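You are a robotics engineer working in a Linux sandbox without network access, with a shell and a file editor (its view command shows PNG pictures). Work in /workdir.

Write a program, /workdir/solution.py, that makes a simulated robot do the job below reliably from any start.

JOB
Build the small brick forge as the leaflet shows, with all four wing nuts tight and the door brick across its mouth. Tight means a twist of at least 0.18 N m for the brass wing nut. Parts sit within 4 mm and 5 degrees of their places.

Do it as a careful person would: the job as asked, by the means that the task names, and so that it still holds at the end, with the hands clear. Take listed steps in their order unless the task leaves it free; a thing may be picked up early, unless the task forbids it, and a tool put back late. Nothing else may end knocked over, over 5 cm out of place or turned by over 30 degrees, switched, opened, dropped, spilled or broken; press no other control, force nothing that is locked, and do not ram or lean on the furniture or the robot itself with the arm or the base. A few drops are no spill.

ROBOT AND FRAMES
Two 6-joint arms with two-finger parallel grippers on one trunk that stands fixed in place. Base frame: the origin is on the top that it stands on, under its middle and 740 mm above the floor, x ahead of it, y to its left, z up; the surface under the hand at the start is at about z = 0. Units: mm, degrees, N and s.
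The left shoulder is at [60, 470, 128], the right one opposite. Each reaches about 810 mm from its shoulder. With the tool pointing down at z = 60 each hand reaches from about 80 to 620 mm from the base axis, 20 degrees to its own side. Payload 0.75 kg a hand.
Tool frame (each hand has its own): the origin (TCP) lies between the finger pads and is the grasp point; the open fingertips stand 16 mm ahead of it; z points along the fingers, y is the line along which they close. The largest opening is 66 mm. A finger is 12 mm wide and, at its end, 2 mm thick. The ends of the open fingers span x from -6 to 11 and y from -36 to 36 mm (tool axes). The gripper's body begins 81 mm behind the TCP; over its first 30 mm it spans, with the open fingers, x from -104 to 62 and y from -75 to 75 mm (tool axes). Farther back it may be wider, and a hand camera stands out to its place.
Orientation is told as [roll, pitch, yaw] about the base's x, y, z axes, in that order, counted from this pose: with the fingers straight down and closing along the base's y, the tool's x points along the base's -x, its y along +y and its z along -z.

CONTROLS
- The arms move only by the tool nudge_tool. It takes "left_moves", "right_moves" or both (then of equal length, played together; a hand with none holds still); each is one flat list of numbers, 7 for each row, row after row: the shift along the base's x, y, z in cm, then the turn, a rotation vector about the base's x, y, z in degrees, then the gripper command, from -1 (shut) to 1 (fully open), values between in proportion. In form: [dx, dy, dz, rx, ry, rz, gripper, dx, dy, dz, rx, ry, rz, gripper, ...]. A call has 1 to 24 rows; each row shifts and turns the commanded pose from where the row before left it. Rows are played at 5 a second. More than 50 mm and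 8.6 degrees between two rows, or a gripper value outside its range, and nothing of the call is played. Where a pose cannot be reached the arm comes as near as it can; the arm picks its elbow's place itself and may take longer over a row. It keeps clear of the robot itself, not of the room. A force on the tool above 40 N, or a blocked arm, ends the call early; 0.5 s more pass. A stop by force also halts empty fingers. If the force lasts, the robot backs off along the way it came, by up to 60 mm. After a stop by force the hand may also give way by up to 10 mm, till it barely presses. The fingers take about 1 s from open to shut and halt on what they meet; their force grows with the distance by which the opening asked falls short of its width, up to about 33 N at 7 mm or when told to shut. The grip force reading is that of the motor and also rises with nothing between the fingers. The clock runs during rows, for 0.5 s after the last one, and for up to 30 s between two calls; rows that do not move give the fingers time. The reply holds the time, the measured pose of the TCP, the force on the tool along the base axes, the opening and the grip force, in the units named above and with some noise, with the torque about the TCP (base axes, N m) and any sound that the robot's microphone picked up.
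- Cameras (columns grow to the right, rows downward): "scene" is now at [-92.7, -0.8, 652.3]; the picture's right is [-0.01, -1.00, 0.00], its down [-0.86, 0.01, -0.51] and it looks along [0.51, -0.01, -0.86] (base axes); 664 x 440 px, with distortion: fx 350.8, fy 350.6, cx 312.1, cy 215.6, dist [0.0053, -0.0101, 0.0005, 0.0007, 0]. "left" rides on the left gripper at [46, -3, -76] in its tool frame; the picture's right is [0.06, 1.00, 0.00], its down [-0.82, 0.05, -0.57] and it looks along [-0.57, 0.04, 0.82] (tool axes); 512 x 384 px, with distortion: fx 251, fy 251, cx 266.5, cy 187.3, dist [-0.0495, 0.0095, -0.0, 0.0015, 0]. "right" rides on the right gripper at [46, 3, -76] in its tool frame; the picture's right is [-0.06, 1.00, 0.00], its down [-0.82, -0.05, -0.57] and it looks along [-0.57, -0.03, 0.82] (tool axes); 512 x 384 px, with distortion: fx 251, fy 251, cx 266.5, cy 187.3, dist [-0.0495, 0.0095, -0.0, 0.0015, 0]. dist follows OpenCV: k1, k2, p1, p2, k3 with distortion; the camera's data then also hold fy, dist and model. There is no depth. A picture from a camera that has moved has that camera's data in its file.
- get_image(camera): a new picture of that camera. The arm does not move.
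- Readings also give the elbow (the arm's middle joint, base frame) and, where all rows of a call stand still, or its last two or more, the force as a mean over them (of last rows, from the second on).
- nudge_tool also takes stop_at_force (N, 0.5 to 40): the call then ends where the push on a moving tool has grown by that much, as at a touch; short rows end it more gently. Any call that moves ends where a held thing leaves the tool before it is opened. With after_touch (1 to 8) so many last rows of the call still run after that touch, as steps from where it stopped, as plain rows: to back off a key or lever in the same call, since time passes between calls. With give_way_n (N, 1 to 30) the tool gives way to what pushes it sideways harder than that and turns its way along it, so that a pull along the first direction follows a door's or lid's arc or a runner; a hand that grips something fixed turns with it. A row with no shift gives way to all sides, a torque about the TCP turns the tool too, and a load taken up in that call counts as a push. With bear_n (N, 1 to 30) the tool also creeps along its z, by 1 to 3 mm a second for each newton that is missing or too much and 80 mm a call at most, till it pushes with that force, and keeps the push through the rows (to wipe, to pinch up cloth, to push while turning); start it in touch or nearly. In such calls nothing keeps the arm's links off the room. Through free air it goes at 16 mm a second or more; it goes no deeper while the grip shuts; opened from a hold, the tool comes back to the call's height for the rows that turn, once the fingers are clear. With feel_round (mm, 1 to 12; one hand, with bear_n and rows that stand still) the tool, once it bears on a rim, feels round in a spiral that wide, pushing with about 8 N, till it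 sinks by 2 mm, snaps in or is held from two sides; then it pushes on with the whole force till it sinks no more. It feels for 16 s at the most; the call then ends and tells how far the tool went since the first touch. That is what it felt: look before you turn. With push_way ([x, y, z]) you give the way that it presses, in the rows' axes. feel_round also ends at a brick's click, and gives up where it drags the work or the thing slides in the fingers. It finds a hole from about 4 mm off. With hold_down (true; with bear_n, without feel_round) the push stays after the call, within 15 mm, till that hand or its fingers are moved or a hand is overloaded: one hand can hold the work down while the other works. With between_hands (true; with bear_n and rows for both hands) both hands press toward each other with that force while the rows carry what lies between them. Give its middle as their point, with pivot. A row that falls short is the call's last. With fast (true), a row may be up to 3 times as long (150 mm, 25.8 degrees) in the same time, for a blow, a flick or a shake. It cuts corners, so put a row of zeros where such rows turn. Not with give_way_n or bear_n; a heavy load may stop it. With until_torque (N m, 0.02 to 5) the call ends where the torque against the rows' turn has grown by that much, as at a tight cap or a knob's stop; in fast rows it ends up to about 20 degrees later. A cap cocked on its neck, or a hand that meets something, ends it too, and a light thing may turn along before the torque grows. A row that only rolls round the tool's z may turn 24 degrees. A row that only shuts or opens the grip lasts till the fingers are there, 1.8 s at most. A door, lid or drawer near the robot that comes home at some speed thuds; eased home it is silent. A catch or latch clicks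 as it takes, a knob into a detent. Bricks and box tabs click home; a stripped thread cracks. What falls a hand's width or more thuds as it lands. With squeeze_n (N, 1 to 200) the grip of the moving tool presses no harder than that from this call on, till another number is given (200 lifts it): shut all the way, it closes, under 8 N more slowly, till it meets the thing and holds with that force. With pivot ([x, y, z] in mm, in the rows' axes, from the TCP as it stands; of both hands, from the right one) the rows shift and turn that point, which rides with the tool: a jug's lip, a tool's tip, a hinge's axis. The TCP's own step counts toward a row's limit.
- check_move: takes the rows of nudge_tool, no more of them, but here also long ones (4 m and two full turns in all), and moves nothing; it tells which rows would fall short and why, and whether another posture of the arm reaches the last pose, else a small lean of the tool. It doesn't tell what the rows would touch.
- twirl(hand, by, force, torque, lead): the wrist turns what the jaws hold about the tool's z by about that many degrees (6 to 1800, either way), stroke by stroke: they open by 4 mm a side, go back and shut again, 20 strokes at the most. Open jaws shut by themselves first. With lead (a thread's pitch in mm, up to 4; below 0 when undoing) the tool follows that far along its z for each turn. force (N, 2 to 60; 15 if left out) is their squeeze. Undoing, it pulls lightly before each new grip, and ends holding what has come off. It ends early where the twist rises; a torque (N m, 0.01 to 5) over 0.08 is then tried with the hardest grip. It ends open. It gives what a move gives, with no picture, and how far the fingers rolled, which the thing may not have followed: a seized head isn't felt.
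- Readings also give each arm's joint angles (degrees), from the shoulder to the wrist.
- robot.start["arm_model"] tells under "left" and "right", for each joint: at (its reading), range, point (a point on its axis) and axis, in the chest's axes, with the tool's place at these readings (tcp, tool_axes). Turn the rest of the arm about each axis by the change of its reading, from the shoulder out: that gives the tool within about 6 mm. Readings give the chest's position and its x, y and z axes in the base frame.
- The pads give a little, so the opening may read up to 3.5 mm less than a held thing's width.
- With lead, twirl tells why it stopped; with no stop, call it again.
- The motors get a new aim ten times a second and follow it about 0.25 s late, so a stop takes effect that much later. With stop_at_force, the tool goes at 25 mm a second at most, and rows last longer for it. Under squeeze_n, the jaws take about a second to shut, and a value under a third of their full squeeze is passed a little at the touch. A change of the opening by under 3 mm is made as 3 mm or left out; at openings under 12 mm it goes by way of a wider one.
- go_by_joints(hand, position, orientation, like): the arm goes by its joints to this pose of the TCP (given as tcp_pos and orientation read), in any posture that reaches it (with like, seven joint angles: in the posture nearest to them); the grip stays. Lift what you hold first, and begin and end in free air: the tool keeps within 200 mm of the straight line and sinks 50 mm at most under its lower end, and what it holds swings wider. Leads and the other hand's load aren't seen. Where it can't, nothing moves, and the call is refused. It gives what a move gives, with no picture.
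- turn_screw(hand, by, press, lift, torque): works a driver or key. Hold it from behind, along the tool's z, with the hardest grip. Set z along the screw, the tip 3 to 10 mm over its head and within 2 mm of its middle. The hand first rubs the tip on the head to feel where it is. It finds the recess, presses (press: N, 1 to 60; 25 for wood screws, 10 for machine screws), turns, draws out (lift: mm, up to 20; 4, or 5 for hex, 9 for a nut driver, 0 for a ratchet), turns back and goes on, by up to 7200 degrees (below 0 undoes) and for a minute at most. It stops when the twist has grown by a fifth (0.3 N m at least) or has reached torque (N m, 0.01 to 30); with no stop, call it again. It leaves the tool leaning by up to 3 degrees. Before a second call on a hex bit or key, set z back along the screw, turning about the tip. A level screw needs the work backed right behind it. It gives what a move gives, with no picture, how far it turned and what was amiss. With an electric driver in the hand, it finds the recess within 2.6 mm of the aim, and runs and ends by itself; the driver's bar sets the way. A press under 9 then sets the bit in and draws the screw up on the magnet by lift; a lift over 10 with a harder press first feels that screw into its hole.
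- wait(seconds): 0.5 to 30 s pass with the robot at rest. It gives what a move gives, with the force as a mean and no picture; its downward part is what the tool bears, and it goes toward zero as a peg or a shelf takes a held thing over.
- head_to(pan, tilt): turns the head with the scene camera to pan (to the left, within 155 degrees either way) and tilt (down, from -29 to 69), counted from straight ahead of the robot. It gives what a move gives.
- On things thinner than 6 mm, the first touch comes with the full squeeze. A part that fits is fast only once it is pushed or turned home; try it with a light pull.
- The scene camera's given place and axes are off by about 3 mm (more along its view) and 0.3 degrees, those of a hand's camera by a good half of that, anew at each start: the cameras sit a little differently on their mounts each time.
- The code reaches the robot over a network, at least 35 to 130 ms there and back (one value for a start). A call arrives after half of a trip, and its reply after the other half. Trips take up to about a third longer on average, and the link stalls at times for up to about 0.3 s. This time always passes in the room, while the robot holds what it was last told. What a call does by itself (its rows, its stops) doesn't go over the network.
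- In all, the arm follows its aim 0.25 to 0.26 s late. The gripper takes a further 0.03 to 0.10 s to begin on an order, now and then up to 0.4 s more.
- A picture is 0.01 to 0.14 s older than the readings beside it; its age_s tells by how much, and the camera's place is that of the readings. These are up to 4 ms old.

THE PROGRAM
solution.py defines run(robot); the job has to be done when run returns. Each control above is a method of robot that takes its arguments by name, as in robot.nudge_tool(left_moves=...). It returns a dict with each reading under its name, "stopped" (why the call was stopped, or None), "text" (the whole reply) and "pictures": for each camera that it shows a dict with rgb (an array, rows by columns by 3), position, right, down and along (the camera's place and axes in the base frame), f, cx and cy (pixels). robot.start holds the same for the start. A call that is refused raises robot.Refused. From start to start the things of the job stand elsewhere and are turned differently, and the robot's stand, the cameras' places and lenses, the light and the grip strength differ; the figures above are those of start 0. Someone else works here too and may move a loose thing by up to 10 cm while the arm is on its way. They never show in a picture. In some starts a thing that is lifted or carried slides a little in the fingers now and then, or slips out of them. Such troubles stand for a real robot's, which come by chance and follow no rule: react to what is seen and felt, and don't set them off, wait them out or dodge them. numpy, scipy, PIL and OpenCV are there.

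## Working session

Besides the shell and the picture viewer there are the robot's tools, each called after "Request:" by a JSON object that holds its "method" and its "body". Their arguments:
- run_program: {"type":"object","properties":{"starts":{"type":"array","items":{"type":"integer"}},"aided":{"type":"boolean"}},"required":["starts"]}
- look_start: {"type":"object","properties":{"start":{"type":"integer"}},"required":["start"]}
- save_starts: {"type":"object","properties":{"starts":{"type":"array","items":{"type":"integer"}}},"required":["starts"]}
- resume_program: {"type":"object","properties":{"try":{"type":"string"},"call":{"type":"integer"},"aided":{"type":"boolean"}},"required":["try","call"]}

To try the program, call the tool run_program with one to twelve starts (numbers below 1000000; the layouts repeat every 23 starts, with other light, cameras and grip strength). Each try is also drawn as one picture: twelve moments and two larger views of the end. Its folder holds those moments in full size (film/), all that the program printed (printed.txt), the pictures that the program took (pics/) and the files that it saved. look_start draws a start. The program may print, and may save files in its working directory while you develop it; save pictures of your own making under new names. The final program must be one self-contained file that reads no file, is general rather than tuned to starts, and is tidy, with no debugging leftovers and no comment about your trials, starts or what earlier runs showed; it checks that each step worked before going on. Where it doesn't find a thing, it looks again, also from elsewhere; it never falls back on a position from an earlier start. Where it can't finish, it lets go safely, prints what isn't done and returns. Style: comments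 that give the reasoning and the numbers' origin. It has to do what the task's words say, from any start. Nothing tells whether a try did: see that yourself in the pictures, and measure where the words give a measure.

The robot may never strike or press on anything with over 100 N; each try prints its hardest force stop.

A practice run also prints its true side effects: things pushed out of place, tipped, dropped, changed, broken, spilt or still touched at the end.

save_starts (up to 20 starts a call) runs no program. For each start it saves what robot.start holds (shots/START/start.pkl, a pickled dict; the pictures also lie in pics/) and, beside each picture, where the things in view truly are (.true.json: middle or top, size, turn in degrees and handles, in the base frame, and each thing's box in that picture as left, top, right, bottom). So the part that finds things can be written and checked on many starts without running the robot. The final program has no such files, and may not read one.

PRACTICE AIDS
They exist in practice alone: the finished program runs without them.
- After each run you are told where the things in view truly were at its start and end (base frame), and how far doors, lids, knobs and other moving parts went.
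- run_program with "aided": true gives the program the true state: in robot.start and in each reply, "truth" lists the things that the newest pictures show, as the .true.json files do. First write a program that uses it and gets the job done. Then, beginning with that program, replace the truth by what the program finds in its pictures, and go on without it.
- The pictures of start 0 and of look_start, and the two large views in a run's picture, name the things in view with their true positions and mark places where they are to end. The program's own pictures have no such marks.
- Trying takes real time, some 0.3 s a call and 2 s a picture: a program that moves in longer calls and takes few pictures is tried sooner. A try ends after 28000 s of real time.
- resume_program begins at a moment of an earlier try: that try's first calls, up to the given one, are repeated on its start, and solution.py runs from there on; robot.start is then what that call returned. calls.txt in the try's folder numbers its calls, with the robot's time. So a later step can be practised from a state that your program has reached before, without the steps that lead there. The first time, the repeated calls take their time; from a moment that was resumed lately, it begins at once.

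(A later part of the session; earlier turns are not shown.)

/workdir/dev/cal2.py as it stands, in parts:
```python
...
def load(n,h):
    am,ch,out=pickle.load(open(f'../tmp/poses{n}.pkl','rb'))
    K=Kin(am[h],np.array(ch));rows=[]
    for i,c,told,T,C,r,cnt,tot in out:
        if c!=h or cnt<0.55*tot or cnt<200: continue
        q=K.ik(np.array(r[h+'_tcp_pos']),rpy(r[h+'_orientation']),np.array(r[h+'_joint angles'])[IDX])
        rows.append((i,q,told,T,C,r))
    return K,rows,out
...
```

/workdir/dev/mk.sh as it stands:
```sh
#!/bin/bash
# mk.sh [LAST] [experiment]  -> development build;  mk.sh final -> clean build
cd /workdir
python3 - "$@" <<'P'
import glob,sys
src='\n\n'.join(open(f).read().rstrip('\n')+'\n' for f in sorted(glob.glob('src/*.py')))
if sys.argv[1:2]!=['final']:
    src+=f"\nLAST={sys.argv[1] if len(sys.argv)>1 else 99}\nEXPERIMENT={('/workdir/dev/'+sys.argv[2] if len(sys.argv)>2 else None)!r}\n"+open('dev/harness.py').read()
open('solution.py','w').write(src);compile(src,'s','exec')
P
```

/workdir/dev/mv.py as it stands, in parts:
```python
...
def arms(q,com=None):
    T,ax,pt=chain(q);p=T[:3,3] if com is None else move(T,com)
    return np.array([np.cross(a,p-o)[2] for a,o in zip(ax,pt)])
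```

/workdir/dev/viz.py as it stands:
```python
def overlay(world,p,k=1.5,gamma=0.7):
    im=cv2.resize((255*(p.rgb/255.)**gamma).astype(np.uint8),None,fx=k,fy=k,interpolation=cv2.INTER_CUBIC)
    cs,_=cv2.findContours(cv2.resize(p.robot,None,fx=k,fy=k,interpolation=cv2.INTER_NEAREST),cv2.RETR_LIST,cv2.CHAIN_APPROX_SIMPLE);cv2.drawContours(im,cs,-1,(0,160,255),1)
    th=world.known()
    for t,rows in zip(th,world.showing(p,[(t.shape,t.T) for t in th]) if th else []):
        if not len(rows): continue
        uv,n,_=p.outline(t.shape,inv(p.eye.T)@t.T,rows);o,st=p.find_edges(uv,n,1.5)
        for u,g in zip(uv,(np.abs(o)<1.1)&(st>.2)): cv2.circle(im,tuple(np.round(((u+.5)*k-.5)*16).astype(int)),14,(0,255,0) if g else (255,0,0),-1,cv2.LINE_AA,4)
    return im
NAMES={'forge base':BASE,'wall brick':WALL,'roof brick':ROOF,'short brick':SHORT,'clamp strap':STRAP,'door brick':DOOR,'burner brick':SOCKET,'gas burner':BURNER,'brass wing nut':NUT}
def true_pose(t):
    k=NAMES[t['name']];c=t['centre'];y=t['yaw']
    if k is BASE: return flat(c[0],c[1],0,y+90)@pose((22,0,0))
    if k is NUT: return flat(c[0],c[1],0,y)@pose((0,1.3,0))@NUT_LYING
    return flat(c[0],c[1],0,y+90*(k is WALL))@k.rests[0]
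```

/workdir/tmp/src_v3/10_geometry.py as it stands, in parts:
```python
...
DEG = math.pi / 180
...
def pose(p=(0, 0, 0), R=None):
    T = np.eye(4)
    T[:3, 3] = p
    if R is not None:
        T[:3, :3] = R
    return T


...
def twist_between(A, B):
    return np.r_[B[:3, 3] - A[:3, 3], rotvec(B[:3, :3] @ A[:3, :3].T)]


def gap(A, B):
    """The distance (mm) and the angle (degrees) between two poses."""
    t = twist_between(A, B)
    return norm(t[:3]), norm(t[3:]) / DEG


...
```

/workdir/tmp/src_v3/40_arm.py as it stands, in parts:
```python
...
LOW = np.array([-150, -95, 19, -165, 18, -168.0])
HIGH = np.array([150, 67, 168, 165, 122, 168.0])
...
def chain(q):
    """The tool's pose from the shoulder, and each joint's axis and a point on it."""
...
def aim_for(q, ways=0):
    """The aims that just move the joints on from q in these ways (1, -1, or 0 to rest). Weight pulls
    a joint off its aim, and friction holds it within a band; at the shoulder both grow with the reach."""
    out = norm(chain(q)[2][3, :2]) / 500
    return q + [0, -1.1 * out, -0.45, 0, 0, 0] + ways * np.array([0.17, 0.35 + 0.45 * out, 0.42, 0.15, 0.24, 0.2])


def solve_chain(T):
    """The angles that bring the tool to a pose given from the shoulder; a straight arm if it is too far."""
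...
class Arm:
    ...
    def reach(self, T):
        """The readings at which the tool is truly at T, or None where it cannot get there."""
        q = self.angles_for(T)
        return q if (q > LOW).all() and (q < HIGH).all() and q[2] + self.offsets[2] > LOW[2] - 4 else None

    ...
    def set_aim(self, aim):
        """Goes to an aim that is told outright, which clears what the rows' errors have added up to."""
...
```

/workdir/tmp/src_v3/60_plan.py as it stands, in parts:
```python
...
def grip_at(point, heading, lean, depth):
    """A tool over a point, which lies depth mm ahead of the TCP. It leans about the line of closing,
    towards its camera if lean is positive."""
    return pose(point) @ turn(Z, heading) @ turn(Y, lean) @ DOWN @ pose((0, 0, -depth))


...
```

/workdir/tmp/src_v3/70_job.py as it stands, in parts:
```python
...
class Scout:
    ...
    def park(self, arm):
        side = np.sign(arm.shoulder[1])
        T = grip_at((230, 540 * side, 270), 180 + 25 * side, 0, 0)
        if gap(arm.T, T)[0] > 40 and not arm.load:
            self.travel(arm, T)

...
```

View /workdir/runs/028_start1/film.png

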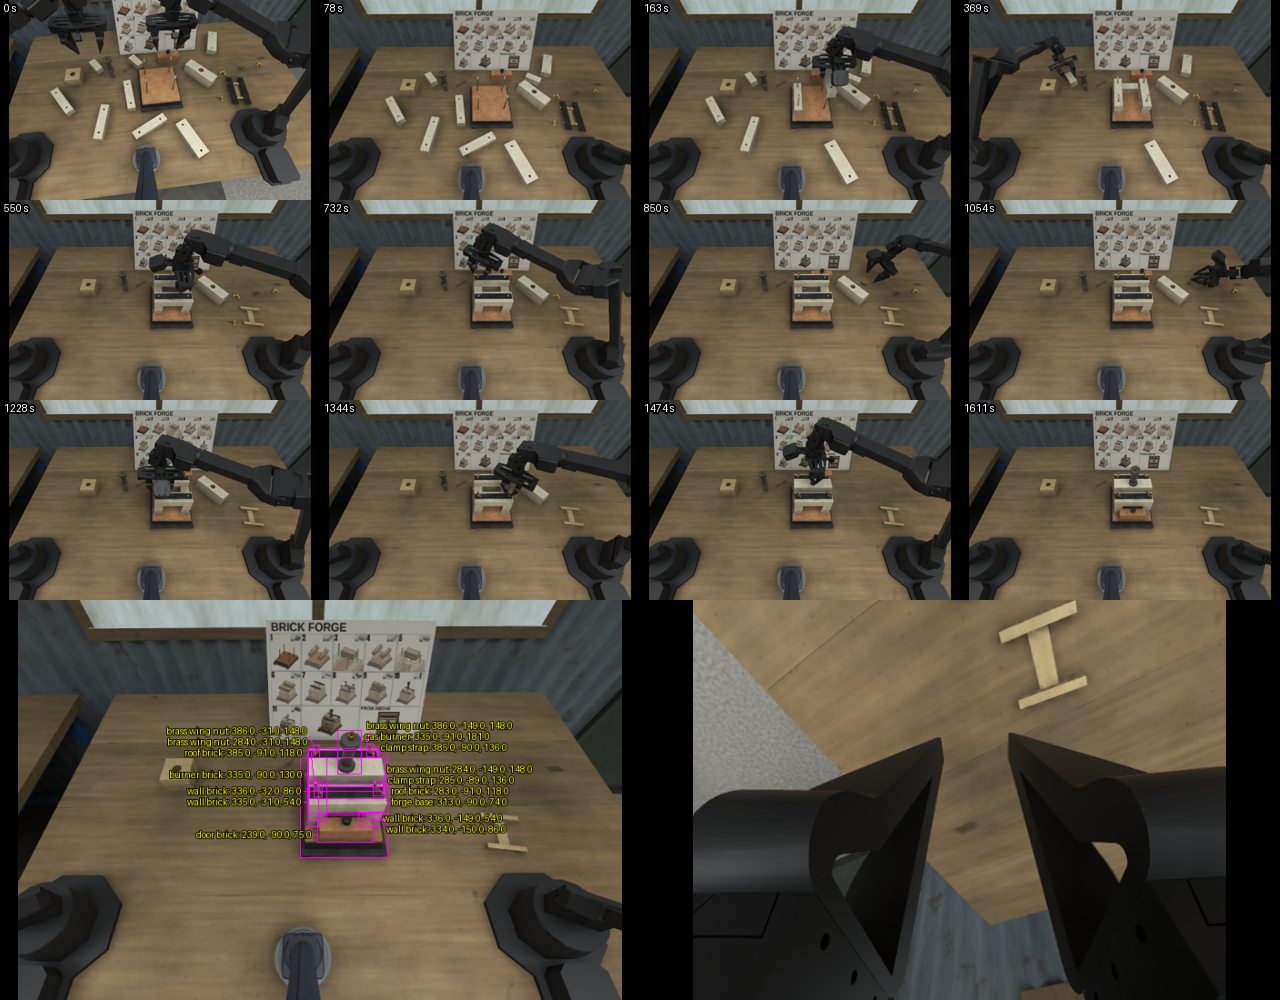

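```bash
cd /workdir; cat dev/n.py; for s in 14:505:514 4:57:61 5:375:379 6:819:823 8:627:631; do IFS=: read a b c <<<"$s"; echo "=== $a"; python3 dev/n.py 028_start$a $b $c 1 330 | tail -14; done
```

```text
#!/usr/bin/env python3
"""n.py RUN FROM TO [level] [width]: trace between two calls. level 0: no follow/look/settle/opening; 1: all"""
import sys,re,glob
run=glob.glob('/workdir/runs/'+sys.argv[1]+'*') if not sys.argv[1][-1].isdigit() or '_' not in sys.argv[1] else ['/workdir/runs/'+sys.argv[1]]
a,b=int(sys.argv[2]),int(sys.argv[3]);lv=int(sys.argv[4]) if len(sys.argv)>4 else 1;W=int(sys.argv[5]) if len(sys.argv)>5 else 150
n=0
for l in open(run[0]+'/notes.txt'):
    m=re.match(r'\[(\d+) \d+s\]( *)(.*)',l)
    if not m or not a<=int(m[1])<=b: continue
    t=m[3]
    if re.match(r"!! \w+ None \['stops so far",t) or t.startswith(('carry','verify','height_of','view ')): continue
    if lv==0 and t.startswith(('follow','look','settle','opening')): continue
    t=re.sub(r' +',' ',t).replace('[ ','[').replace(' brick','').replace('; the commanded pose is now the measured one','')
    t=re.sub(r' cpu 0\.\d','',t)
    print(m[1],t[:W]);n+=1
    if n>110: print('...');break
=== 14
508 look scene base:0.95 burner:0.92 roof b:0.92 roof b:0.99 strap:1.00 strap:0.83 burner:0.85 wall b:0.88 wall b:0.86 wall b:0.90 wall b:0.71 door b:1.00 short :0.75 short :0.93
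508 rescue 11
508 route [5.040689252252257,Stop(right <[168.2 -332.6 16.6] y143 t142> o53 d0),Goal(<[539.7 -418.1 3.2] y-176 t20> False),Stop(right <[540.4 -427. 21.1] y-86 t126> o42 d0)] cpu 3.2
508 pick wing nut@[153.6 -321.7 8.3]/53 Stop(right <[168.2 -332.6 16.6] y143 t142> o53 d0)
509 !! nudge_tool None ["right hand out of reach, approached as far as the arm can: row 6 (row 6: the arm would meet the robot's body; short by 3.0 mm and 3.0 degrees)"]
509 TROUBLE the right arm was stopped: out of reach
509 recover
512 look scene base:0.97 burner:0.90 roof b:0.93 roof b:0.99 strap:1.00 strap:0.83 burner:0.90 wall b:0.88 wall b:0.82 wall b:0.90 wall b:0.70 door b:1.00 short :0.75 short :0.93
512 rescue 11
512 route [5.298866583021345,Stop(right <[168.2 -332.6 16.6] y143 t142> o53 d0),Goal(<[173.8 -193.4 3.2] y105 t20> False),Stop(right <[165.2 -195.8 21.1] y-165 t126> o42 d0)] cpu 2.4
512 pick wing nut@[153.6 -321.7 8.3]/53 Stop(right <[168.2 -332.6 16.6] y143 t142> o53 d0)
513 !! nudge_tool None ["right hand out of reach, approached as far as the arm can: row 3 (row 3: the arm would meet the robot's body; short by 4.0 mm and 7.0 degrees)"]
513 TROUBLE the right arm was stopped: out of reach
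513 recover
=== 4
57 follow 6 42 lag [0.6 -1.5 -1.7] at [98.2 -27.1 75.7] q3 90 F [0.2, 1.8, 3.2] w 48.3
58 look right corr [-0.6 -0.1 -0.3] 0.1 wall b:0.89 base:0.93 short :0.72 wall b:1.00
59 follow 2 14 lag [0.1 0.3 0.3] at [98.7 -28.9 53.8] q3 93 F [0.0, 0.7, 2.9] w 48.3
59 settle [0.1 0.3 0.3 -0.3 -0.1 0. ] -> [0.11 0.25 0.25 -0.34 -0.11 0.02] 0 calls
60 !! nudge_tool None ["right hand out of reach, approached as far as the arm can: row 4 (row 4: the arm would meet the robot's body; short by 8.0 mm and 0.0 degrees)"]
60 TROUBLE the right arm was stopped: out of reach
60 recover
=== 5
375 follow 3 14 lag [-0.2 1.1 1.8] at [307.3 -166. 44.4] q3 118 F [-0.2, 1.0, -6.2] w 31.9
376 look right corr [-0. 0.1 0. ] 0.0 base:0.89 wing n*:0.98(2.2,4.2)
376 place Goal(<[107.7 -64.8 3.2] y121 t20> False) Stop(right <[100.1 -69.4 21.1] y-149 t126> o42 d0)
378 !! nudge_tool None ["right hand out of reach, approached as far as the arm can: row 8 (row 8: the arm would meet the robot's body; short by 12.0 mm and 0.0 degrees)"]
378 TROUBLE the right arm was stopped: out of reach
378 recover
=== 6
820 settle [-0.3 1.9 -0.7 0. 0.4 -0.1] -> [0.02 -0.5 0.92 -0.79 0.37 0.21] 4 calls
821 follow 1 6 contact lag [0.1 -0.2 -2.7] at [250.2 -110.1 168.2] q3 89 F [-2.0, -3.2, 6.7] w 31.9
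822 !! nudge_tool None ['right hand out of reach, approached as far as the arm can: row 8 (row 8: joint 6 at its end (1 is at the shoulder); short by 1.0 mm and 4.0 degrees)']
822 TROUBLE the right arm was stopped: out of reach
822 recover
=== 8
627 look scene base:0.95 burner:0.97 roof b:0.86 roof b:0.99 door b:0.99 strap:0.99 burner:0.97 strap:1.00 wall b:0.78 wall b:0.77 wall b:0.76 wall b:0.71 short :0.39 short :1.00
627 rescue 12
627 route [8.724150949592396,Stop(right <[38.5 -241.2 16.6] y128 t142> o53 d0),Goal(<[85.7 -94.6 3.2] y153 t20> False),Stop(right <[80.3 -101.9 21. ] y-101 t125> o42 d0)] cpu 1.2
627 pick wing nut@[29.3 -225.6 8.3]/26 Stop(right <[38.5 -241.2 16.6] y128 t142> o53 d0)
628 follow 2 42 lag [-1. 1. 1.5] at [39.6 -242.2 65.1] q3 158 F [1.8, -0.3, 4.3] w 52.8
629 look right corr [-0. 0. -0.1] 0.0 wing n:0.87
630 !! nudge_tool None ["right hand out of reach, approached as far as the arm can: row 2 (row 2: the arm would meet the robot's body; short by 6.0 mm and 0.0 degrees)"]
630 TROUBLE the right arm was stopped: out of reach
630 recover
```

```bash
cd /workdir; echo "=== 0 strap"; python3 dev/n.py 028_start0 330 348 1 260; echo "=== 0 wall"; python3 dev/n.py 028_start0 158 182 1 200;
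```

```text
=== 0 strap
330 CHECKPOINT step 8 call 330
330 step 8
331 look scene base:0.90 roof b:0.85 strap:1.00 burner:0.98 strap:1.00 wall b:0.78 wall b:0.95 wall b:1.00
331 rescue 8
331 to_come 8 10
331 to_come 8 10
331 route [1.3848972035971976,Stop(right <[220.9 -459.1 25.5] y-148 t180> o45 d0),Goal(<[271. -30.5 136.6] y92 t0> True),Stop(right <[271.7 -48.5 147.6] y-88 t180> o34 d5)]
331 pick strap@[236.1 -449.5 14.5]/32 Stop(right <[220.9 -459.1 25.5] y-148 t180> o45 d0)
332 follow 2 42 lag [-2.1 -1.9 -0.7] at [223.1 -457.3 76.2] q3 149 F [6.0, 2.0, 1.7] w 45.6
333 look right corr [0.6 -0.3 -0.6] 0.1 burner:0.83 strap:0.88 strap:0.98(0.6,0.3)
334 follow 3 14 lag [1.1 0.4 0.9] at [219.7 -459. 46.6] q3 154 F [-0.1, 0.9, 4.1] w 45.6
335 look right corr [-0. -0. -0.3] 0.1 strap:0.90 burner:0.96 strap:0.90
336 follow 1 14 lag [0.1 1.4 -0.6] at [220.5 -460. 36.1] q3 155 F [1.7, 1.4, 3.7] w 45.6
336 settle [0.1 1.4 -0.6 -0.1 -0.3 -0. ] -> [0.12 1.38 -0.62 -0.11 -0.25 -0.02] 0 calls
337 follow 1 10 contact lag [-0.4 0.3 0.2] at [221. -459. 27.3] q3 156 F [0.8, -0.9, 4.2] w 45.6
340 settle [-0.4 0.3 -1.8 -0. 0.1 0.2] -> [0.45 -0.2 0.89 0.11 -0.45 0.3 ] 3 calls
341 opening (0,) 24.1 33.3
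342 follow 3 14 lag [1.7 0.1 0.7] at [218.4 -458.3 53.6] q3 153 F [2.0, 0.5, -11.1] w 24.5
343 look right corr [0.1 0. 0.2] 0.0 strap:0.89 burner:0.92 strap*:1.00(4.8,11.1)
343 place Goal(<[271. -30.5 136.6] y92 t0> True) Stop(right <[271.7 -48.5 147.6] y-88 t180> o34 d5)
344 follow 2 30 lag [0.3 1. -2.9] at [271.4 -48.8 180.2] q3 53 F [5.3, 13.1, 3.3] w 24.1
345 look right corr [-0. 0.8 0.5] 0.2 roof b:0.66 roof b:1.00 door b:0.94 burner:0.91 base:0.82 wall b:1.00 strap*:1.00(0.6,2.3)
345 TROUBLE the strap sits badly in the fingers
345 recover
347 route None cpu 7.1
347 TROUBLE no way to bring the strap to its place
347 recover
=== 0 wall
164 settle [-0.5 -0.4 2.5 -0.2 0.9 0.1] -> [0.22 0.23 3.75 -0.02 0.56 0.15] 8 calls
165 follow 1 6 contact lag [-0. -0.8 -0.9] at [229.4 -90.9 166.2] q3 35 F [-0.4, 7.3, -1.1] w 35.4
166 follow 6 9 contact lag [0.6 0.6 -5.8] at [229.3 -91.8 105.1] q3 48 F [-2.3, 0.4, 7.1] w 35.4
167 follow 1 9.0 contact lag [-0.1 0.4 -8.8] at [229.3 -91.8 105.1] q3 48 F [-0.8, 0.0, 6.9] w 35.4
167 TROUBLE the wall does not go down
167 recover
169 follow 7 14 lag [1.2 -0.4 -0.7] at [228.2 -91.5 185.8] q3 30 F [-0.3, 19.1, -5.7] w 35.4
170 route [1.7785772862501064,Stop(left <[228.2 -91.5 185.8] y2 t137> o0 d0),Goal(<[222.4 -91.6 86. ] y2 t0> True),Stop(left <[229.9 -91.2 94.3] y2 t138> o45 d3)]
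170 place Goal(<[222.4 -91.6 86. ] y2 t0> True) Stop(left <[229.9 -91.2 94.3] y2 t138> o45 d3)
171 follow 1 30 lag [-0.4 -0.5 -0.1] at [230.3 -90.7 190.3] q3 27 F [-1.1, 18.8, -6.4] w 35.4
172 look left corr [-0. -0.1 0.1] 0.0 burner:1.00 roof b:0.96 door b:0.93 wall b:0.93 base:0.85 short :1.00 wall b*:1.00
172 thread_in left . 77.98585862484627
173 follow 2 10 lag [0.4 1. 1.5] at [229.6 -91.9 174.7] q3 33 F [0.4, -21.4, 1.0] w 35.4
174 look left corr [0. 0. 0.1] 0.0 door b:0.95 roof b:0.94 burner:0.95 wall b:0.96 base:0.82 short :1.00 wall b*:1.00
177 settle [0.3 1. 1.5 -0. 0.2 0.1] -> [-0.33 -0.11 1.09 -0.41 0.35 0.18] 3 calls
178 follow 1 6 contact lag [-0.2 0.7 5.1] at [230.3 -92.4 160.2] q3 32 F [0.1, 4.4, -0.6] w 35.4
179 follow 6 9 contact lag [0.7 1.2 -5.6] at [229.2 -92.4 104.9] q3 46 F [-1.0, -8.6, 11.0] w 35.4
180 follow 1 9.0 contact lag [-0.2 0.3 -8.8] at [229.4 -92.3 105. ] q3 45 F [-2.2, 21.2, 9.5] w 35.4
180 TROUBLE the wall does not go down
180 recover
182 follow 7 14 lag [1.9 1. 3.6] at [227.5 -93.3 181.5] q3 22 F [-0.8, 15.8, -4.5] w 35.4
```

```bash
cd /workdir; echo "=== 0 slip"; python3 dev/n.py 028_start0 218 246 1 200; echo "=== 6 slip"; python3 dev/n.py 028_start6 168 186 0 200;
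```

```text
=== 0 slip
218 follow 2 14 lag [-2.4 -1.8 0.6] at [531.4 230.3 55.3] q3 67 F [3.3, -2.2, 2.4] w 56.4
219 settle [-2.4 -1.8 0.6 0.2 -0.1 -0.4] -> [0.5 -0.3 -0.01 -0.22 -0.53 -0.14] 1 calls
220 follow 3 10 contact lag [-1.7 0.9 -1.7] at [530.7 227.7 29.7] q3 69 F [1.6, -0.9, 3.6] w 56.4
222 settle [-1.7 0.9 -3.7 0.1 0. -0. ] -> [0.39 -0.73 0.36 -0.12 -0.34 -0.03] 2 calls
223 opening (0,) 35.0 33.8
224 follow 3 14 lag [-0.1 -0.9 1.8] at [528. 230.4 53.8] q3 68 F [5.3, -3.1, -5.3] w 35.0
225 look left corr [-0. 0. -0.] 0.0 short *:1.00(0.5,0.7)
225 place Goal(<[278. -30.2 86.1] y92 t0> True) Stop(left <[278. -30.2 96.1] y92 t180> o45 d0)
226 !! nudge_tool stopped in row 7 (left hand): the held thing left the tool ['stopped in row 7 (left hand): the held thing left the tool']
226 TROUBLE the left arm was stopped: stopped in row 7 (left hand): the held thing left the tool
226 recover
228 opening (30,) 29.9 0.0
230 look scene base:0.89 roof b:1.00 burner:0.96 roof b:0.94 wall b:0.94 strap:1.00 wall b:1.00 strap:0.99 burner:0.98 door b:0.93 short :1.00 wall b:0.90 wall b:1.00
230 rescue 5
230 to_come 5 7
230 to_come 5 7
230 to_come 5 10
230 to_come 5 10
230 inspect short@[510.8 189.8 16. ]/-148
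231 follow 1 42 lag [-2.3 -0.7 2.8] at [496.1 214.7 145.8] q3 64 F [13.5, -7.7, 1.1] w 66.0
232 look left corr [-0.1 0.3 -0.3] 0.1 door b:0.84
232 found [('short@[558.2 191.9 18. ]/53', 0.92)]
233 look scene base:0.90 roof b:1.00 burner:0.96 roof b:0.93 wall b:0.95 strap:0.99 wall b:1.00 strap:1.00 burner:0.97 door b:0.94 short :0.94 wall b:0.90 short :0.95 wall b:0.94
233 rescue 5
233 to_come 5 7
233 to_come 5 7
233 to_come 5 10
233 to_come 5 10
233 route [2.1078097843280292,Stop(left <[558.1 192. 36. ] y53 t180> o52 d0),Goal(<[540.7 242.9 24.6] y35 t36> False),Stop(left <[532.4 254.9 35.2] y35 t126> o41 d0)] cpu 3.4
233 pick short@[558.1 192. 18. ]/53 Stop(left <[558.1 192. 36. ] y53 t180> o52 d0)
234 follow 1 42 lag [2.5 0.6 1.4] at [555.7 191.4 84.5] q3 42 F [-15.4, 8.3, -3.4] w 52.0
235 look left corr [0.8 -0.2 0.1] 0.1 door b:0.98 base:0.85 burner:0.97 roof b:1.00 short :0.87 short :0.93(0.6,0.4)
236 follow 2 14 lag [-0.4 -0. 1.6] at [558.4 192.5 64.4] q3 46 F [6.1, -3.3, 1.9] w 52.0
236 settle [-0.4 -0. 1.6 -0.2 0.1 0.1] -> [-0.39 -0.02 1.57 -0.16 0.13 0.08] 0 calls
237 follow 3 10 contact lag [0.4 1.2 -3.5] at [557.6 191.3 41.4] q3 50 F [2.4, -1.5, 2.7] w 52.0
239 settle [0.3 1.3 -5.5 0.4 0.2 0.3] -> [-0.48 -0.47 0.21 0.01 0.64 0.21] 2 calls
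240 opening (0,) 30.9 33.2
241 follow 3 14 lag [0.2 0.2 -0.5] at [558.1 192.8 66.3] q3 46 F [0.9, -0.2, -5.6] w 30.9
242 look left corr [0. -0.1 0. ] 0.0 door b:0.98 short *:0.94(0.7,0.5)
242 place Goal(<[540.7 242.9 24.6] y35 t36> False) Stop(left <[532.4 254.9 35.2] y35 t126> o41 d0)
245 follow 7 30 lag [1.5 0.5 0.7] at [532. 254.6 53.9] q3 113 F [-0.1, -0.5, 2.1] w 30.9
246 follow 2 9 lag [-1. 1.3 -2.4] at [534.5 253.7 39.1] q3 113 F [-4.5, 0.7, 2.4] w 30.9
=== 6 slip
172 !! nudge_tool stopped in row 5 (right hand): the held thing left the tool ['stopped in row 5 (right hand): the held thing left the tool']
172 TROUBLE the right arm was stopped: stopped in row 5 (right hand): the held thing left the tool
172 recover
177 rescue 4
177 to_come 4 7
177 to_come 4 7
177 to_come 4 10
177 to_come 4 10
177 inspect wall@[170.7 102.4 16. ]/-168
181 found [('wall@[169.8 95.9 16. ]/14', 0.95)]
182 rescue 4
182 to_come 4 7
182 to_come 4 7
182 to_come 4 10
182 to_come 4 10
182 route [0.0,Stop(right <[156.2 92.6 24. ] y-166 t180> o56 d0),Goal(<[300.8 -108.7 86. ] y2 t0> True),Stop(right <[286.8 -109.3 94. ] y-178 t180> o45 d0)]
182 pick wall@[169.8 95.9 16. ]/14 Stop(right <[156.2 92.6 24. ] y-166 t180> o56 d0)
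```

```bash
cd /workdir; python3 dev/n.py 028_start0 182 215 1 170 | grep -E "route|contact|TROUBLE|opening|check_pl"; echo "=== 5"; python3 dev/n.py 028_start5 60 86 1 170| grep -E "route|contact|TROUBLE|opening|check_pl|place"; echo "=== 6"; python3 dev/n.py 028_start6 280 312 1 170| grep -E "route|contact|TROUBLE|opening|check_pl|place|look"; ls runs/028_start0/ov | sed -n 40,60p | tr '\n' ' '
```

```text
183 route [2.791012955401384,Stop(left <[227.5 -93.3 181.5] y1 t137> o0 d0),Goal(<[453.3 -53.4 16. ] y-90 t0> False),Stop(left <[453.3 -61. 24.2] y-90 t138> o45 d0)] cpu 2.8
188 follow 1 9.0 contact lag [-0. 1.1 -3.4] at [451.7 -62.2 26.6] q3 59 F [2.6, -2.6, 3.9] w 35.4
189 opening (np.float64(45.0),) 45.2 0.1
191 route [0.0,Stop(right <[453. -68.8 24. ] y-91 t180> o56 d0),Goal(<[222.4 -91.5 86. ] y2 t0> True),Stop(right <[236.4 -90.9 94. ] y2 t180> o45 d0)]
197 follow 3 10 contact lag [-0.6 1. 1.1] at [452.9 -70.1 24.9] q3 51 F [3.5, 3.7, 3.7] w 56.1
198 opening (0,) 35.4 32.1
206 follow 1 6 contact lag [-0.4 -0.1 0. ] at [238.6 -90.5 163.9] q3 85 F [-1.0, -3.9, -1.5] w 35.4
207 follow 6 9 contact lag [-0.2 0.5 0.8] at [238. -91.3 94. ] q3 95 F [1.0, 1.3, 2.4] w 35.4
208 follow 1 9.0 contact lag [-0.2 -0.3 -1.4] at [238.1 -91.2 93.3] q3 95 F [-0.1, 1.9, 4.1] w 35.4
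209 opening (np.float64(45.0),) 45.2 0.1
210 check_place right wall@[222.4 -91.5 86. ]/2 <[-0. -59. 86.] y0 t0>
213 route [0.0,Stop(left <[529.7 228.3 26. ] y-132 t180> o56 d0),Goal(<[278. -30.2 86.1] y92 t0> True),Stop(left <[278. -30.2 96.1] y92 t180> o45 d0)]
=== 5
68 follow 1 6 contact lag [-0.1 -0. -4. ] at [313.2 -35. 169.4] q3 38 F [0.0, 1.2, 0.1] w 35.4
69 follow 9 9 contact lag [0.5 1.2 -9.8] at [312.8 -35.4 79.3] q3 58 F [1.0, -3.4, 14.2] w 35.4
70 follow 1 9.0 contact lag [-0.6 1.2 -12.9] at [312.9 -35.4 79.4] q3 58 F [-4.3, 8.4, 8.4] w 35.4
70 TROUBLE the wall does not go down
73 route [1.2337453185405332,Stop(left <[313.8 -34.2 184.5] y1 t163> o0 d0),Goal(<[302.2 -34.7 54. ] y-179 t0> True),Stop(left <[313.4 -34.2 62.5] y1 t163> o45 d5)]
73 place Goal(<[302.2 -34.7 54. ] y-179 t0> True) Stop(left <[313.4 -34.2 62.5] y1 t163> o45 d5)
82 follow 1 6 contact lag [0.6 -1.3 5.3] at [313.5 -33.9 160.2] q3 39 F [-1.6, 4.4, -0.7] w 35.4
83 follow 8 9 contact lag [0.2 1.4 -9.5] at [313.3 -35.6 79.1] q3 58 F [2.7, -6.0, 18.7] w 35.4
84 follow 1 9.0 contact lag [-0.4 1.2 -12.6] at [313.3 -35.6 79.2] q3 58 F [-4.3, 9.9, 13.0] w 35.4
84 TROUBLE the wall does not go down
=== 6
282 follow 3 10 contact lag [0.2 0.2 0. ] at [334.1 -296.3 25.9] q3 125 F [0.8, 0.0, 4.2] w 66.1
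284 opening (0,) 49.4 29.4
286 look right corr [0.1 0. 0. ] 0.0 strap:0.66 roof b*:1.00(0.7,0.3)
286 place Goal(<[349.5 -47.9 118. ] y92 t0> True) Stop(right <[348.7 -27.9 126. ] y92 t180> o59 d0)
288 look right corr [0.1 0.6 0.3] 0.1 burner:0.98 base:0.86 wall b:0.95 roof b:0.88 strap:1.00 roof b*:0.98(1.7,3.0)
290 look right corr [-0. 0. 0.1] 0.0 burner:0.99 base:0.94 wall b:0.93 roof b:1.00 strap:0.93 strap:0.83 roof b*:0.96
293 follow 1 6 contact lag [0. -0.6 -1. ] at [348.8 -27.9 167.3] q3 43 F [-6.9, -13.1, -6.4] w 49.4
294 follow 4 9 contact lag [0.9 -0.6 -23.2] at [347.7 -27.8 152.4] q3 52 F [1.4, 0.8, 10.6] w 49.4
295 follow 1 9.0 contact lag [0.2 0.1 -26.1] at [347.8 -27.6 152.3] q3 51 F [-5.8, -10.1, 18.8] w 49.4
295 TROUBLE the roof does not go down
298 route [0.0,Stop(right <[347.2 -28.7 186.4] y92 t178> o0 d0),Goal(<[349.5 -47.9 118. ] y-88 t0> True),Stop(right <[350.4 -67.4 127.2] y-88 t177> o59 d0)]
298 place Goal(<[349.5 -47.9 118. ] y-88 t0> True) Stop(right <[350.4 -67.4 127.2] y-88 t177> o59 d0)
301 look right corr [-0. 0. 0.] 0.1 burner:0.97 burner:0.61 base:0.94 door b:0.92 wall b:0.96 wall b:0.93 roof b*:0.96(0.7,1.5)
303 look right corr [0.1 -0. 0.1] 0.0 burner:0.99 burner:0.70 base:0.95 door b:0.90 wall b:0.96 roof b*:0.99
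312 follow 1 6 contact lag [-0.3 -0.2 -1.8] at [350.7 -66.4 167.7] q3 63 F [-6.7, -9.6, -4.9] w 49.4
0143.jpg 0150.jpg 0154.jpg 0156.jpg 0172.jpg 0174.jpg 0191.jpg 0194.jpg 0200.jpg 0202.jpg 0204.jpg 0211.jpg 0213.jpg 0217.jpg 0225.jpg 0230.jpg 0232.jpg 0232d.jpg 0233.jpg 0235.jpg 0242.jpg 
```

```bash
cd /workdir; python3 - <<'P'
import cv2,numpy as np
ims=[cv2.imread(f'runs/028_start0/ov/{n:04d}.jpg') for n in (335,343,345)]
cv2.imwrite('tmp/a.png',np.hstack(ims))
P
cat dev/base.py; sed -n 1,60p dev/t_plan.py
```

```text
import glob,sys
for f in sorted(glob.glob('/workdir/src/*.py')):
    exec(compile(open(f).read(),f,'exec'),globals())
import pickle,json
from tools import montage,start,truth
np.set_printoptions(precision=2,suppress=True,linewidth=170)
"""Dry run of the Job's planning on true layouts: picks and places happen at once."""
from base import *
exec(open('viz.py').read())
import time,os
class R:
    Refused=KeyError
    def __init__(s,st): s.start=st
    def get_image(s,camera): return {'pictures':s.start['pictures']}
def lean(T): return round(180-tilt_of(T))
class Dry(Job):
    def glance(s): pass
    def recover(s): raise SystemExit
    def screw_down(s,nut): s.plan.fork(nut)
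    def carry(s,th,way):
        cost,pick,g,pl=way;k=th.kind
        s.txt+=(f' [{k.name[:5]}]' if k is not s.kind else '')+f'{pick.arm.side[0].upper()}{lean(pick.tool)}'+(f'd{pl.drop}' if pl.drop else '')+(f'({cost:.0f})' if cost>3 else '')+('SKEW' if k is NUT and pick.grip.cost>=4 and is_lying(k,th.T) else '')
        s.world.set(th,g.T if g.final or k is not NUT else flat(*g.T[:2,3],0,yaw_of(g.T))@(NUT_LYING if is_lying(NUT,g.T) else NUT_STANDING),spread(1,1));return g.final
for n in map(int,sys.argv[1:]):
    job=Dry(R(start(n)));w=job.world;P=job.plan;t0=time.time();rng=np.random.default_rng(n+int(os.environ.get('S',0)))
    for t in truth(n):
        k=NAMES[t['name']];th=[x for x in w.things if x.kind is k and x.local is None]
        if th: w.set(th[0],true_pose(t),spread(1,1))
        if k is STRAP: w.rack.append(th[0].T)
    p=w.take('scene');w.detect(p,[LEAFLET,HOLDER],least=.45);w.spot_nuts(p)
    for t in w.known(NUT):
        if t.sketchy: w.set(t,flat(*t.T[:2,3],0,rng.uniform(0,360))@NUT_LYING,spread(1,1))
    for t in w.things:
        if t.local is None and t.kind not in (LEAFLET,HOLDER):
            ob=P.obstacles();w.set(t,next(s for s in (s@t.kind.rests[0] for s in P.spots()) if s[1,3]<-200 and min(clearance(t.shape,s,*o,40) for o in ob)>35),spread(1,1))
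    for a in w.arms:
        s=1 if a.side=='left' else -1;a.q=a.reach(grip_at((230,s*540,260),180+25*s,0,0))
    out=[]
    for i,(kind,place) in enumerate(STEPS):
        job.txt=kind.name[:5]+':';job.kind=kind
        try: job.step(i)
        except (SystemExit,Trouble):
            th=job.loose(kind)[0];job.txt+=f'FAIL(picks {len(P.holds(th,P.obstacles(th),30))} at {th.T[:3,3].round()} {round(yaw_of(th.T))})';w.set(th,w.base.T@place,spread(1,1));th.built_in=True
        if not os.environ.get('F') or any(x in job.txt for x in ('FAIL','[','SKEW')) or job.txt.count('L')+job.txt.count('R')>3: out.append(job.txt)
    print(n,round(time.time()-t0),' '.join(out),flush=True)
```

View /workdir/tmp/a.png

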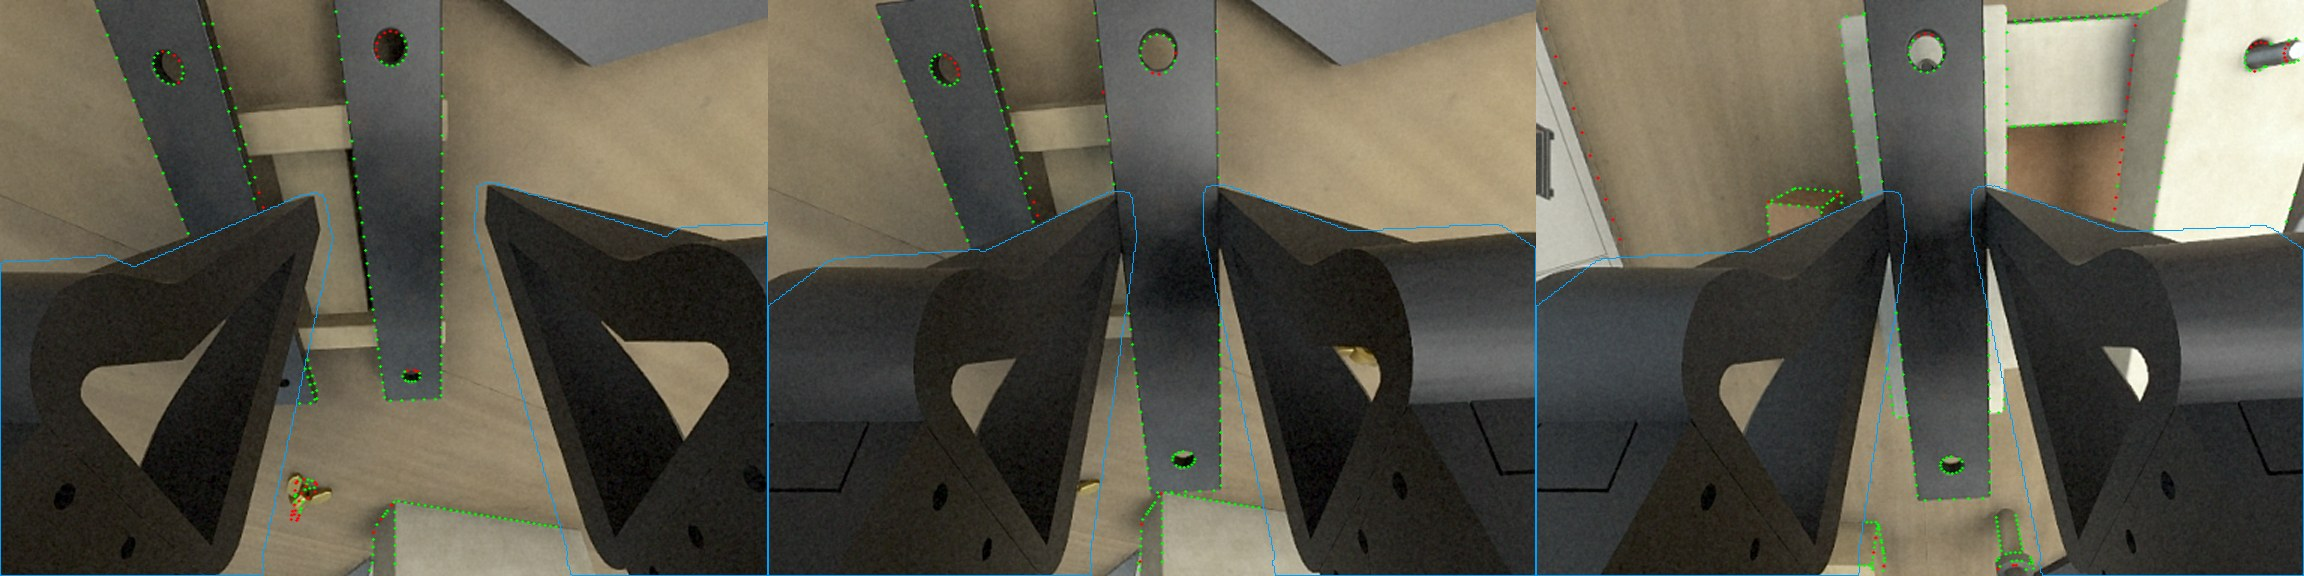

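```bash
cd /workdir; cat > dev/x5.py <<'P'
def experiment(job):
    """probe the self-collision zone"""
    w=job.world;arm=w.arms[1];raw=job.robot.robot;seed=int(os.getcwd().split('start')[-1]);rng=np.random.default_rng(seed)
    job.park(w.arms[0])
    arm.set_aim(aim_for(arm.reach(grip_at((330,-300,200),200,0,0))))
    P=lambda q:pose(arm.shoulder)@chain(q)[0]
    out=[];t0=time.time()
    while len(out)<420 and time.time()-t0<330:
        post=rng.random()<0.35
        if post: a=rng.uniform(-120,60)*DEG;d=np.array([math.cos(a),math.sin(a),0]);p=np.array([6,0,0])+d*rng.uniform(50,110)
        else: a=rng.uniform(-20,115)*DEG;d=np.array([math.cos(a),math.sin(a),0]);p=np.array([60,-470,0])+d*rng.uniform(90,170)
        p[2]=rng.choice([15,25,60,120,200],p=[.35,.25,.2,.1,.1])
        T=grip_at(p,rng.uniform(0,360),rng.choice([0,0,rng.uniform(-30,30),rng.uniform(-60,60)]),0)
        Ts=[pose(d*s)@T for s in np.linspace(7*18,0,19)]
        qs=[solve_chain(pose(-arm.shoulder)@T) for T in Ts]
        ok=[(q>LOW).all() and (q<HIGH+[0,0,8,0,0,0]).all() and gap(P(q),T)[0]<1 for q,T in zip(qs,Ts)]
        n=ok.index(False) if False in ok else 19
        if n<8: continue
        qs=list(np.linspace(arm.aim,qs[0],6)[1:])+qs[1:n]
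        poses=[P(q) for q in [arm.aim]+qs]
        rows=[float(v) for a,b in zip(poses,poses[1:]) for v in (*(twist_between(a,b)/[10,10,10,DEG,DEG,DEG]),0.5)]
        try: r=raw.check_move(right_moves=rows)
        except raw.Refused as e: r={'text':'REFUSED '+str(e)}
        out.append((post,qs,r['text']))
    pickle.dump(out,open('probe.pkl','wb'));print(len(out),time.time()-t0)
P
dev/mk.sh 99 x5.py
```

```text
(no output)
```

Request:
{"method": "run_program", "body": {"starts": [1,4], "aided": true}}

```text
start 1: the program ran to its end; ended at 38 s after 422 calls; force stops 0; side effects: none; picture: runs/029_start1/film.png
truly, at the start (base frame, mm): forge base middle [313.0, -90.0, 74.0], turned -90.0 degrees; wall brick middle [292.0, 51.0, 16.0], turned -84.0 degrees; wall brick middle [173.0, 172.0, 16.0], turned -100.0 degrees; wall brick middle [128.0, -27.0, 16.0], turned -153.0 degrees; wall brick middle [293.0, 355.0, 16.0], turned 126.0 degrees; short brick middle [492.0, 8.0, 16.0], turned 36.0 degrees; roof brick middle [62.0, -184.0, 16.0], turned -156.0 degrees; clamp strap middle [265.0, -434.0, 15.0], turned -8.0 degrees; short brick middle [485.0, 214.0, 16.0], turned -145.0 degrees; roof brick middle [585.0, -432.0, 16.0], turned -19.0 degrees; clamp strap middle [257.0, -490.0, 15.0], turned -8.0 degrees; burner brick middle [368.0, -300.0, 28.0], turned -141.0 degrees; gas burner middle [421.0, 131.0, 74.0], turned -130.0 degrees; door brick middle [497.0, -162.0, 37.0], turned 90.0 degrees; brass wing nut middle [397.0, -540.0, 5.0], turned 104.0 degrees; brass wing nut middle [407.0, -640.0, 5.0], turned -79.0 degrees
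truly, at the end (base frame, mm): forge base middle [313.0, -90.0, 74.0], turned -90.0 degrees; wall brick middle [292.0, 51.0, 16.0], turned -84.0 degrees; wall brick middle [173.0, 172.0, 16.0], turned -100.0 degrees; wall brick middle [128.0, -27.0, 16.0], turned -153.0 degrees; wall brick middle [293.0, 355.0, 16.0], turned 126.0 degrees; short brick middle [492.0, 8.0, 16.0], turned 36.0 degrees; roof brick middle [62.0, -184.0, 16.0], turned -156.0 degrees; clamp strap middle [265.0, -434.0, 15.0], turned -8.0 degrees; short brick middle [485.0, 214.0, 16.0], turned -145.0 degrees; roof brick middle [585.0, -432.0, 16.0], turned -19.0 degrees; clamp strap middle [257.0, -490.0, 15.0], turned -8.0 degrees; burner brick middle [368.0, -300.0, 28.0], turned -141.0 degrees; gas burner middle [421.0, 131.0, 74.0], turned -130.0 degrees; door brick middle [497.0, -162.0, 37.0], turned 90.0 degrees; brass wing nut middle [397.0, -540.0, 5.0], turned 104.0 degrees; brass wing nut middle [407.0, -640.0, 5.0], turned -79.0 degrees
420 173.93833541870117
calls 2 time 5.5 cpu 6 done 0 troubles 0

start 4: the program ran to its end; ended at 34 s after 422 calls; force stops 0; side effects: none; picture: runs/029_start4/film.png
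truly, at the start (base frame, mm): forge base middle [299.0, -126.0, 74.0], turned -89.0 degrees; wall brick middle [342.0, 63.0, 16.0], turned -155.0 degrees; wall brick middle [100.0, -18.0, 16.0], turned 10.0 degrees; wall brick middle [159.0, 186.0, 16.0], turned -70.0 degrees; wall brick middle [379.0, 210.0, 16.0], turned -63.0 degrees; short brick middle [473.0, -100.0, 16.0], turned 114.0 degrees; roof brick middle [35.0, -202.0, 16.0], turned -139.0 degrees; clamp strap middle [349.0, -490.0, 15.0], turned -20.0 degrees; short brick middle [200.0, 331.0, 16.0], turned 13.0 degrees; roof brick middle [302.0, -351.0, 16.0], turned -23.0 degrees; clamp strap middle [330.0, -543.0, 15.0], turned -20.0 degrees; burner brick middle [517.0, -368.0, 28.0], turned -91.0 degrees; gas burner middle [560.0, 287.0, 74.0], turned 26.0 degrees; door brick middle [422.0, 435.0, 37.0], turned 130.0 degrees; brass wing nut middle [181.0, -527.0, 5.0], turned 60.0 degrees; brass wing nut middle [462.0, -176.0, 5.0], turned 24.0 degrees
truly, at the end (base frame, mm): forge base middle [299.0, -126.0, 74.0], turned -89.0 degrees; wall brick middle [342.0, 63.0, 16.0], turned -155.0 degrees; wall brick middle [100.0, -18.0, 16.0], turned 10.0 degrees; wall brick middle [159.0, 186.0, 16.0], turned -70.0 degrees; wall brick middle [379.0, 210.0, 16.0], turned -63.0 degrees; short brick middle [473.0, -100.0, 16.0], turned 114.0 degrees; roof brick middle [35.0, -202.0, 16.0], turned -139.0 degrees; clamp strap middle [349.0, -490.0, 15.0], turned -20.0 degrees; short brick middle [200.0, 331.0, 16.0], turned 13.0 degrees; roof brick middle [302.0, -351.0, 16.0], turned -23.0 degrees; clamp strap middle [330.0, -543.0, 15.0], turned -20.0 degrees; burner brick middle [517.0, -368.0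, 28.0], turned -91.0 degrees; gas burner middle [560.0, 287.0, 74.0], turned 26.0 degrees; door brick middle [422.0, 435.0, 37.0], turned 130.0 degrees; brass wing nut middle [181.0, -527.0, 5.0], turned 60.0 degrees; brass wing nut middle [462.0, -176.0, 5.0], turned 24.0 degrees
420 170.37582349777222
calls 2 time 5.2 cpu 6 done 0 troubles 0
```

```bash
cd /workdir/dev; cat > t_probe.py <<'P'
from base import *
import re,collections
D=[x for n in (1,4) for x in pickle.load(open(f'../runs/029_start{n}/probe.pkl','rb'))]
P
cat >> t_probe.py <<'P'
if __name__=='__main__':
    c=collections.Counter(re.sub(r'[\d.]+','N',t)[:230] for _,_,t in D)
    for k,v in c.most_common(8): print(v,repr(k))
    print(repr([t for _,_,t in D if 'body' in t][3][:900]))
P
python3 t_probe.py
```

```text
277 'every row is in reach'
53 "right hand would fall short: row N, N, N, N, N, N, N (row N: the arm would meet the robot's body; short by N mm and N degrees; no clear posture reaches the last pose from here)"
52 "right hand would fall short: row N, N, N, N, N, N, N, N (row N: the arm would meet the robot's body; short by N mm and N degrees; no clear posture reaches the last pose from here)"
47 "right hand would fall short: row N, N, N, N (row N: the arm would meet the robot's body; short by N mm and N degrees; no clear posture reaches the last pose from here)"
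47 "right hand would fall short: row N, N, N, N, N, N (row N: the arm would meet the robot's body; short by N mm and N degrees; no clear posture reaches the last pose from here)"
42 "right hand would fall short: row N, N, N, N, N (row N: the arm would meet the robot's body; short by N mm and N degrees; no clear posture reaches the last pose from here)"
33 "right hand would fall short: row N, N, N, N, N, N, N, N, N (row N: the arm would meet the robot's body; short by N mm and N degrees; no clear posture reaches the last pose from here)"
22 "right hand would fall short: row N (row N: the arm would meet the robot's body; short by N mm and N degrees; no clear posture reaches the last pose from here; it does with the tool turned by [-N, N, N] degrees about the base axes)"
"right hand would fall short: row 16, 17, 18, 19, 20, 21, 22, 23 (row 16: the arm would meet the robot's body; short by 10.0 mm and 0.0 degrees; no clear posture reaches the last pose from here)"
```

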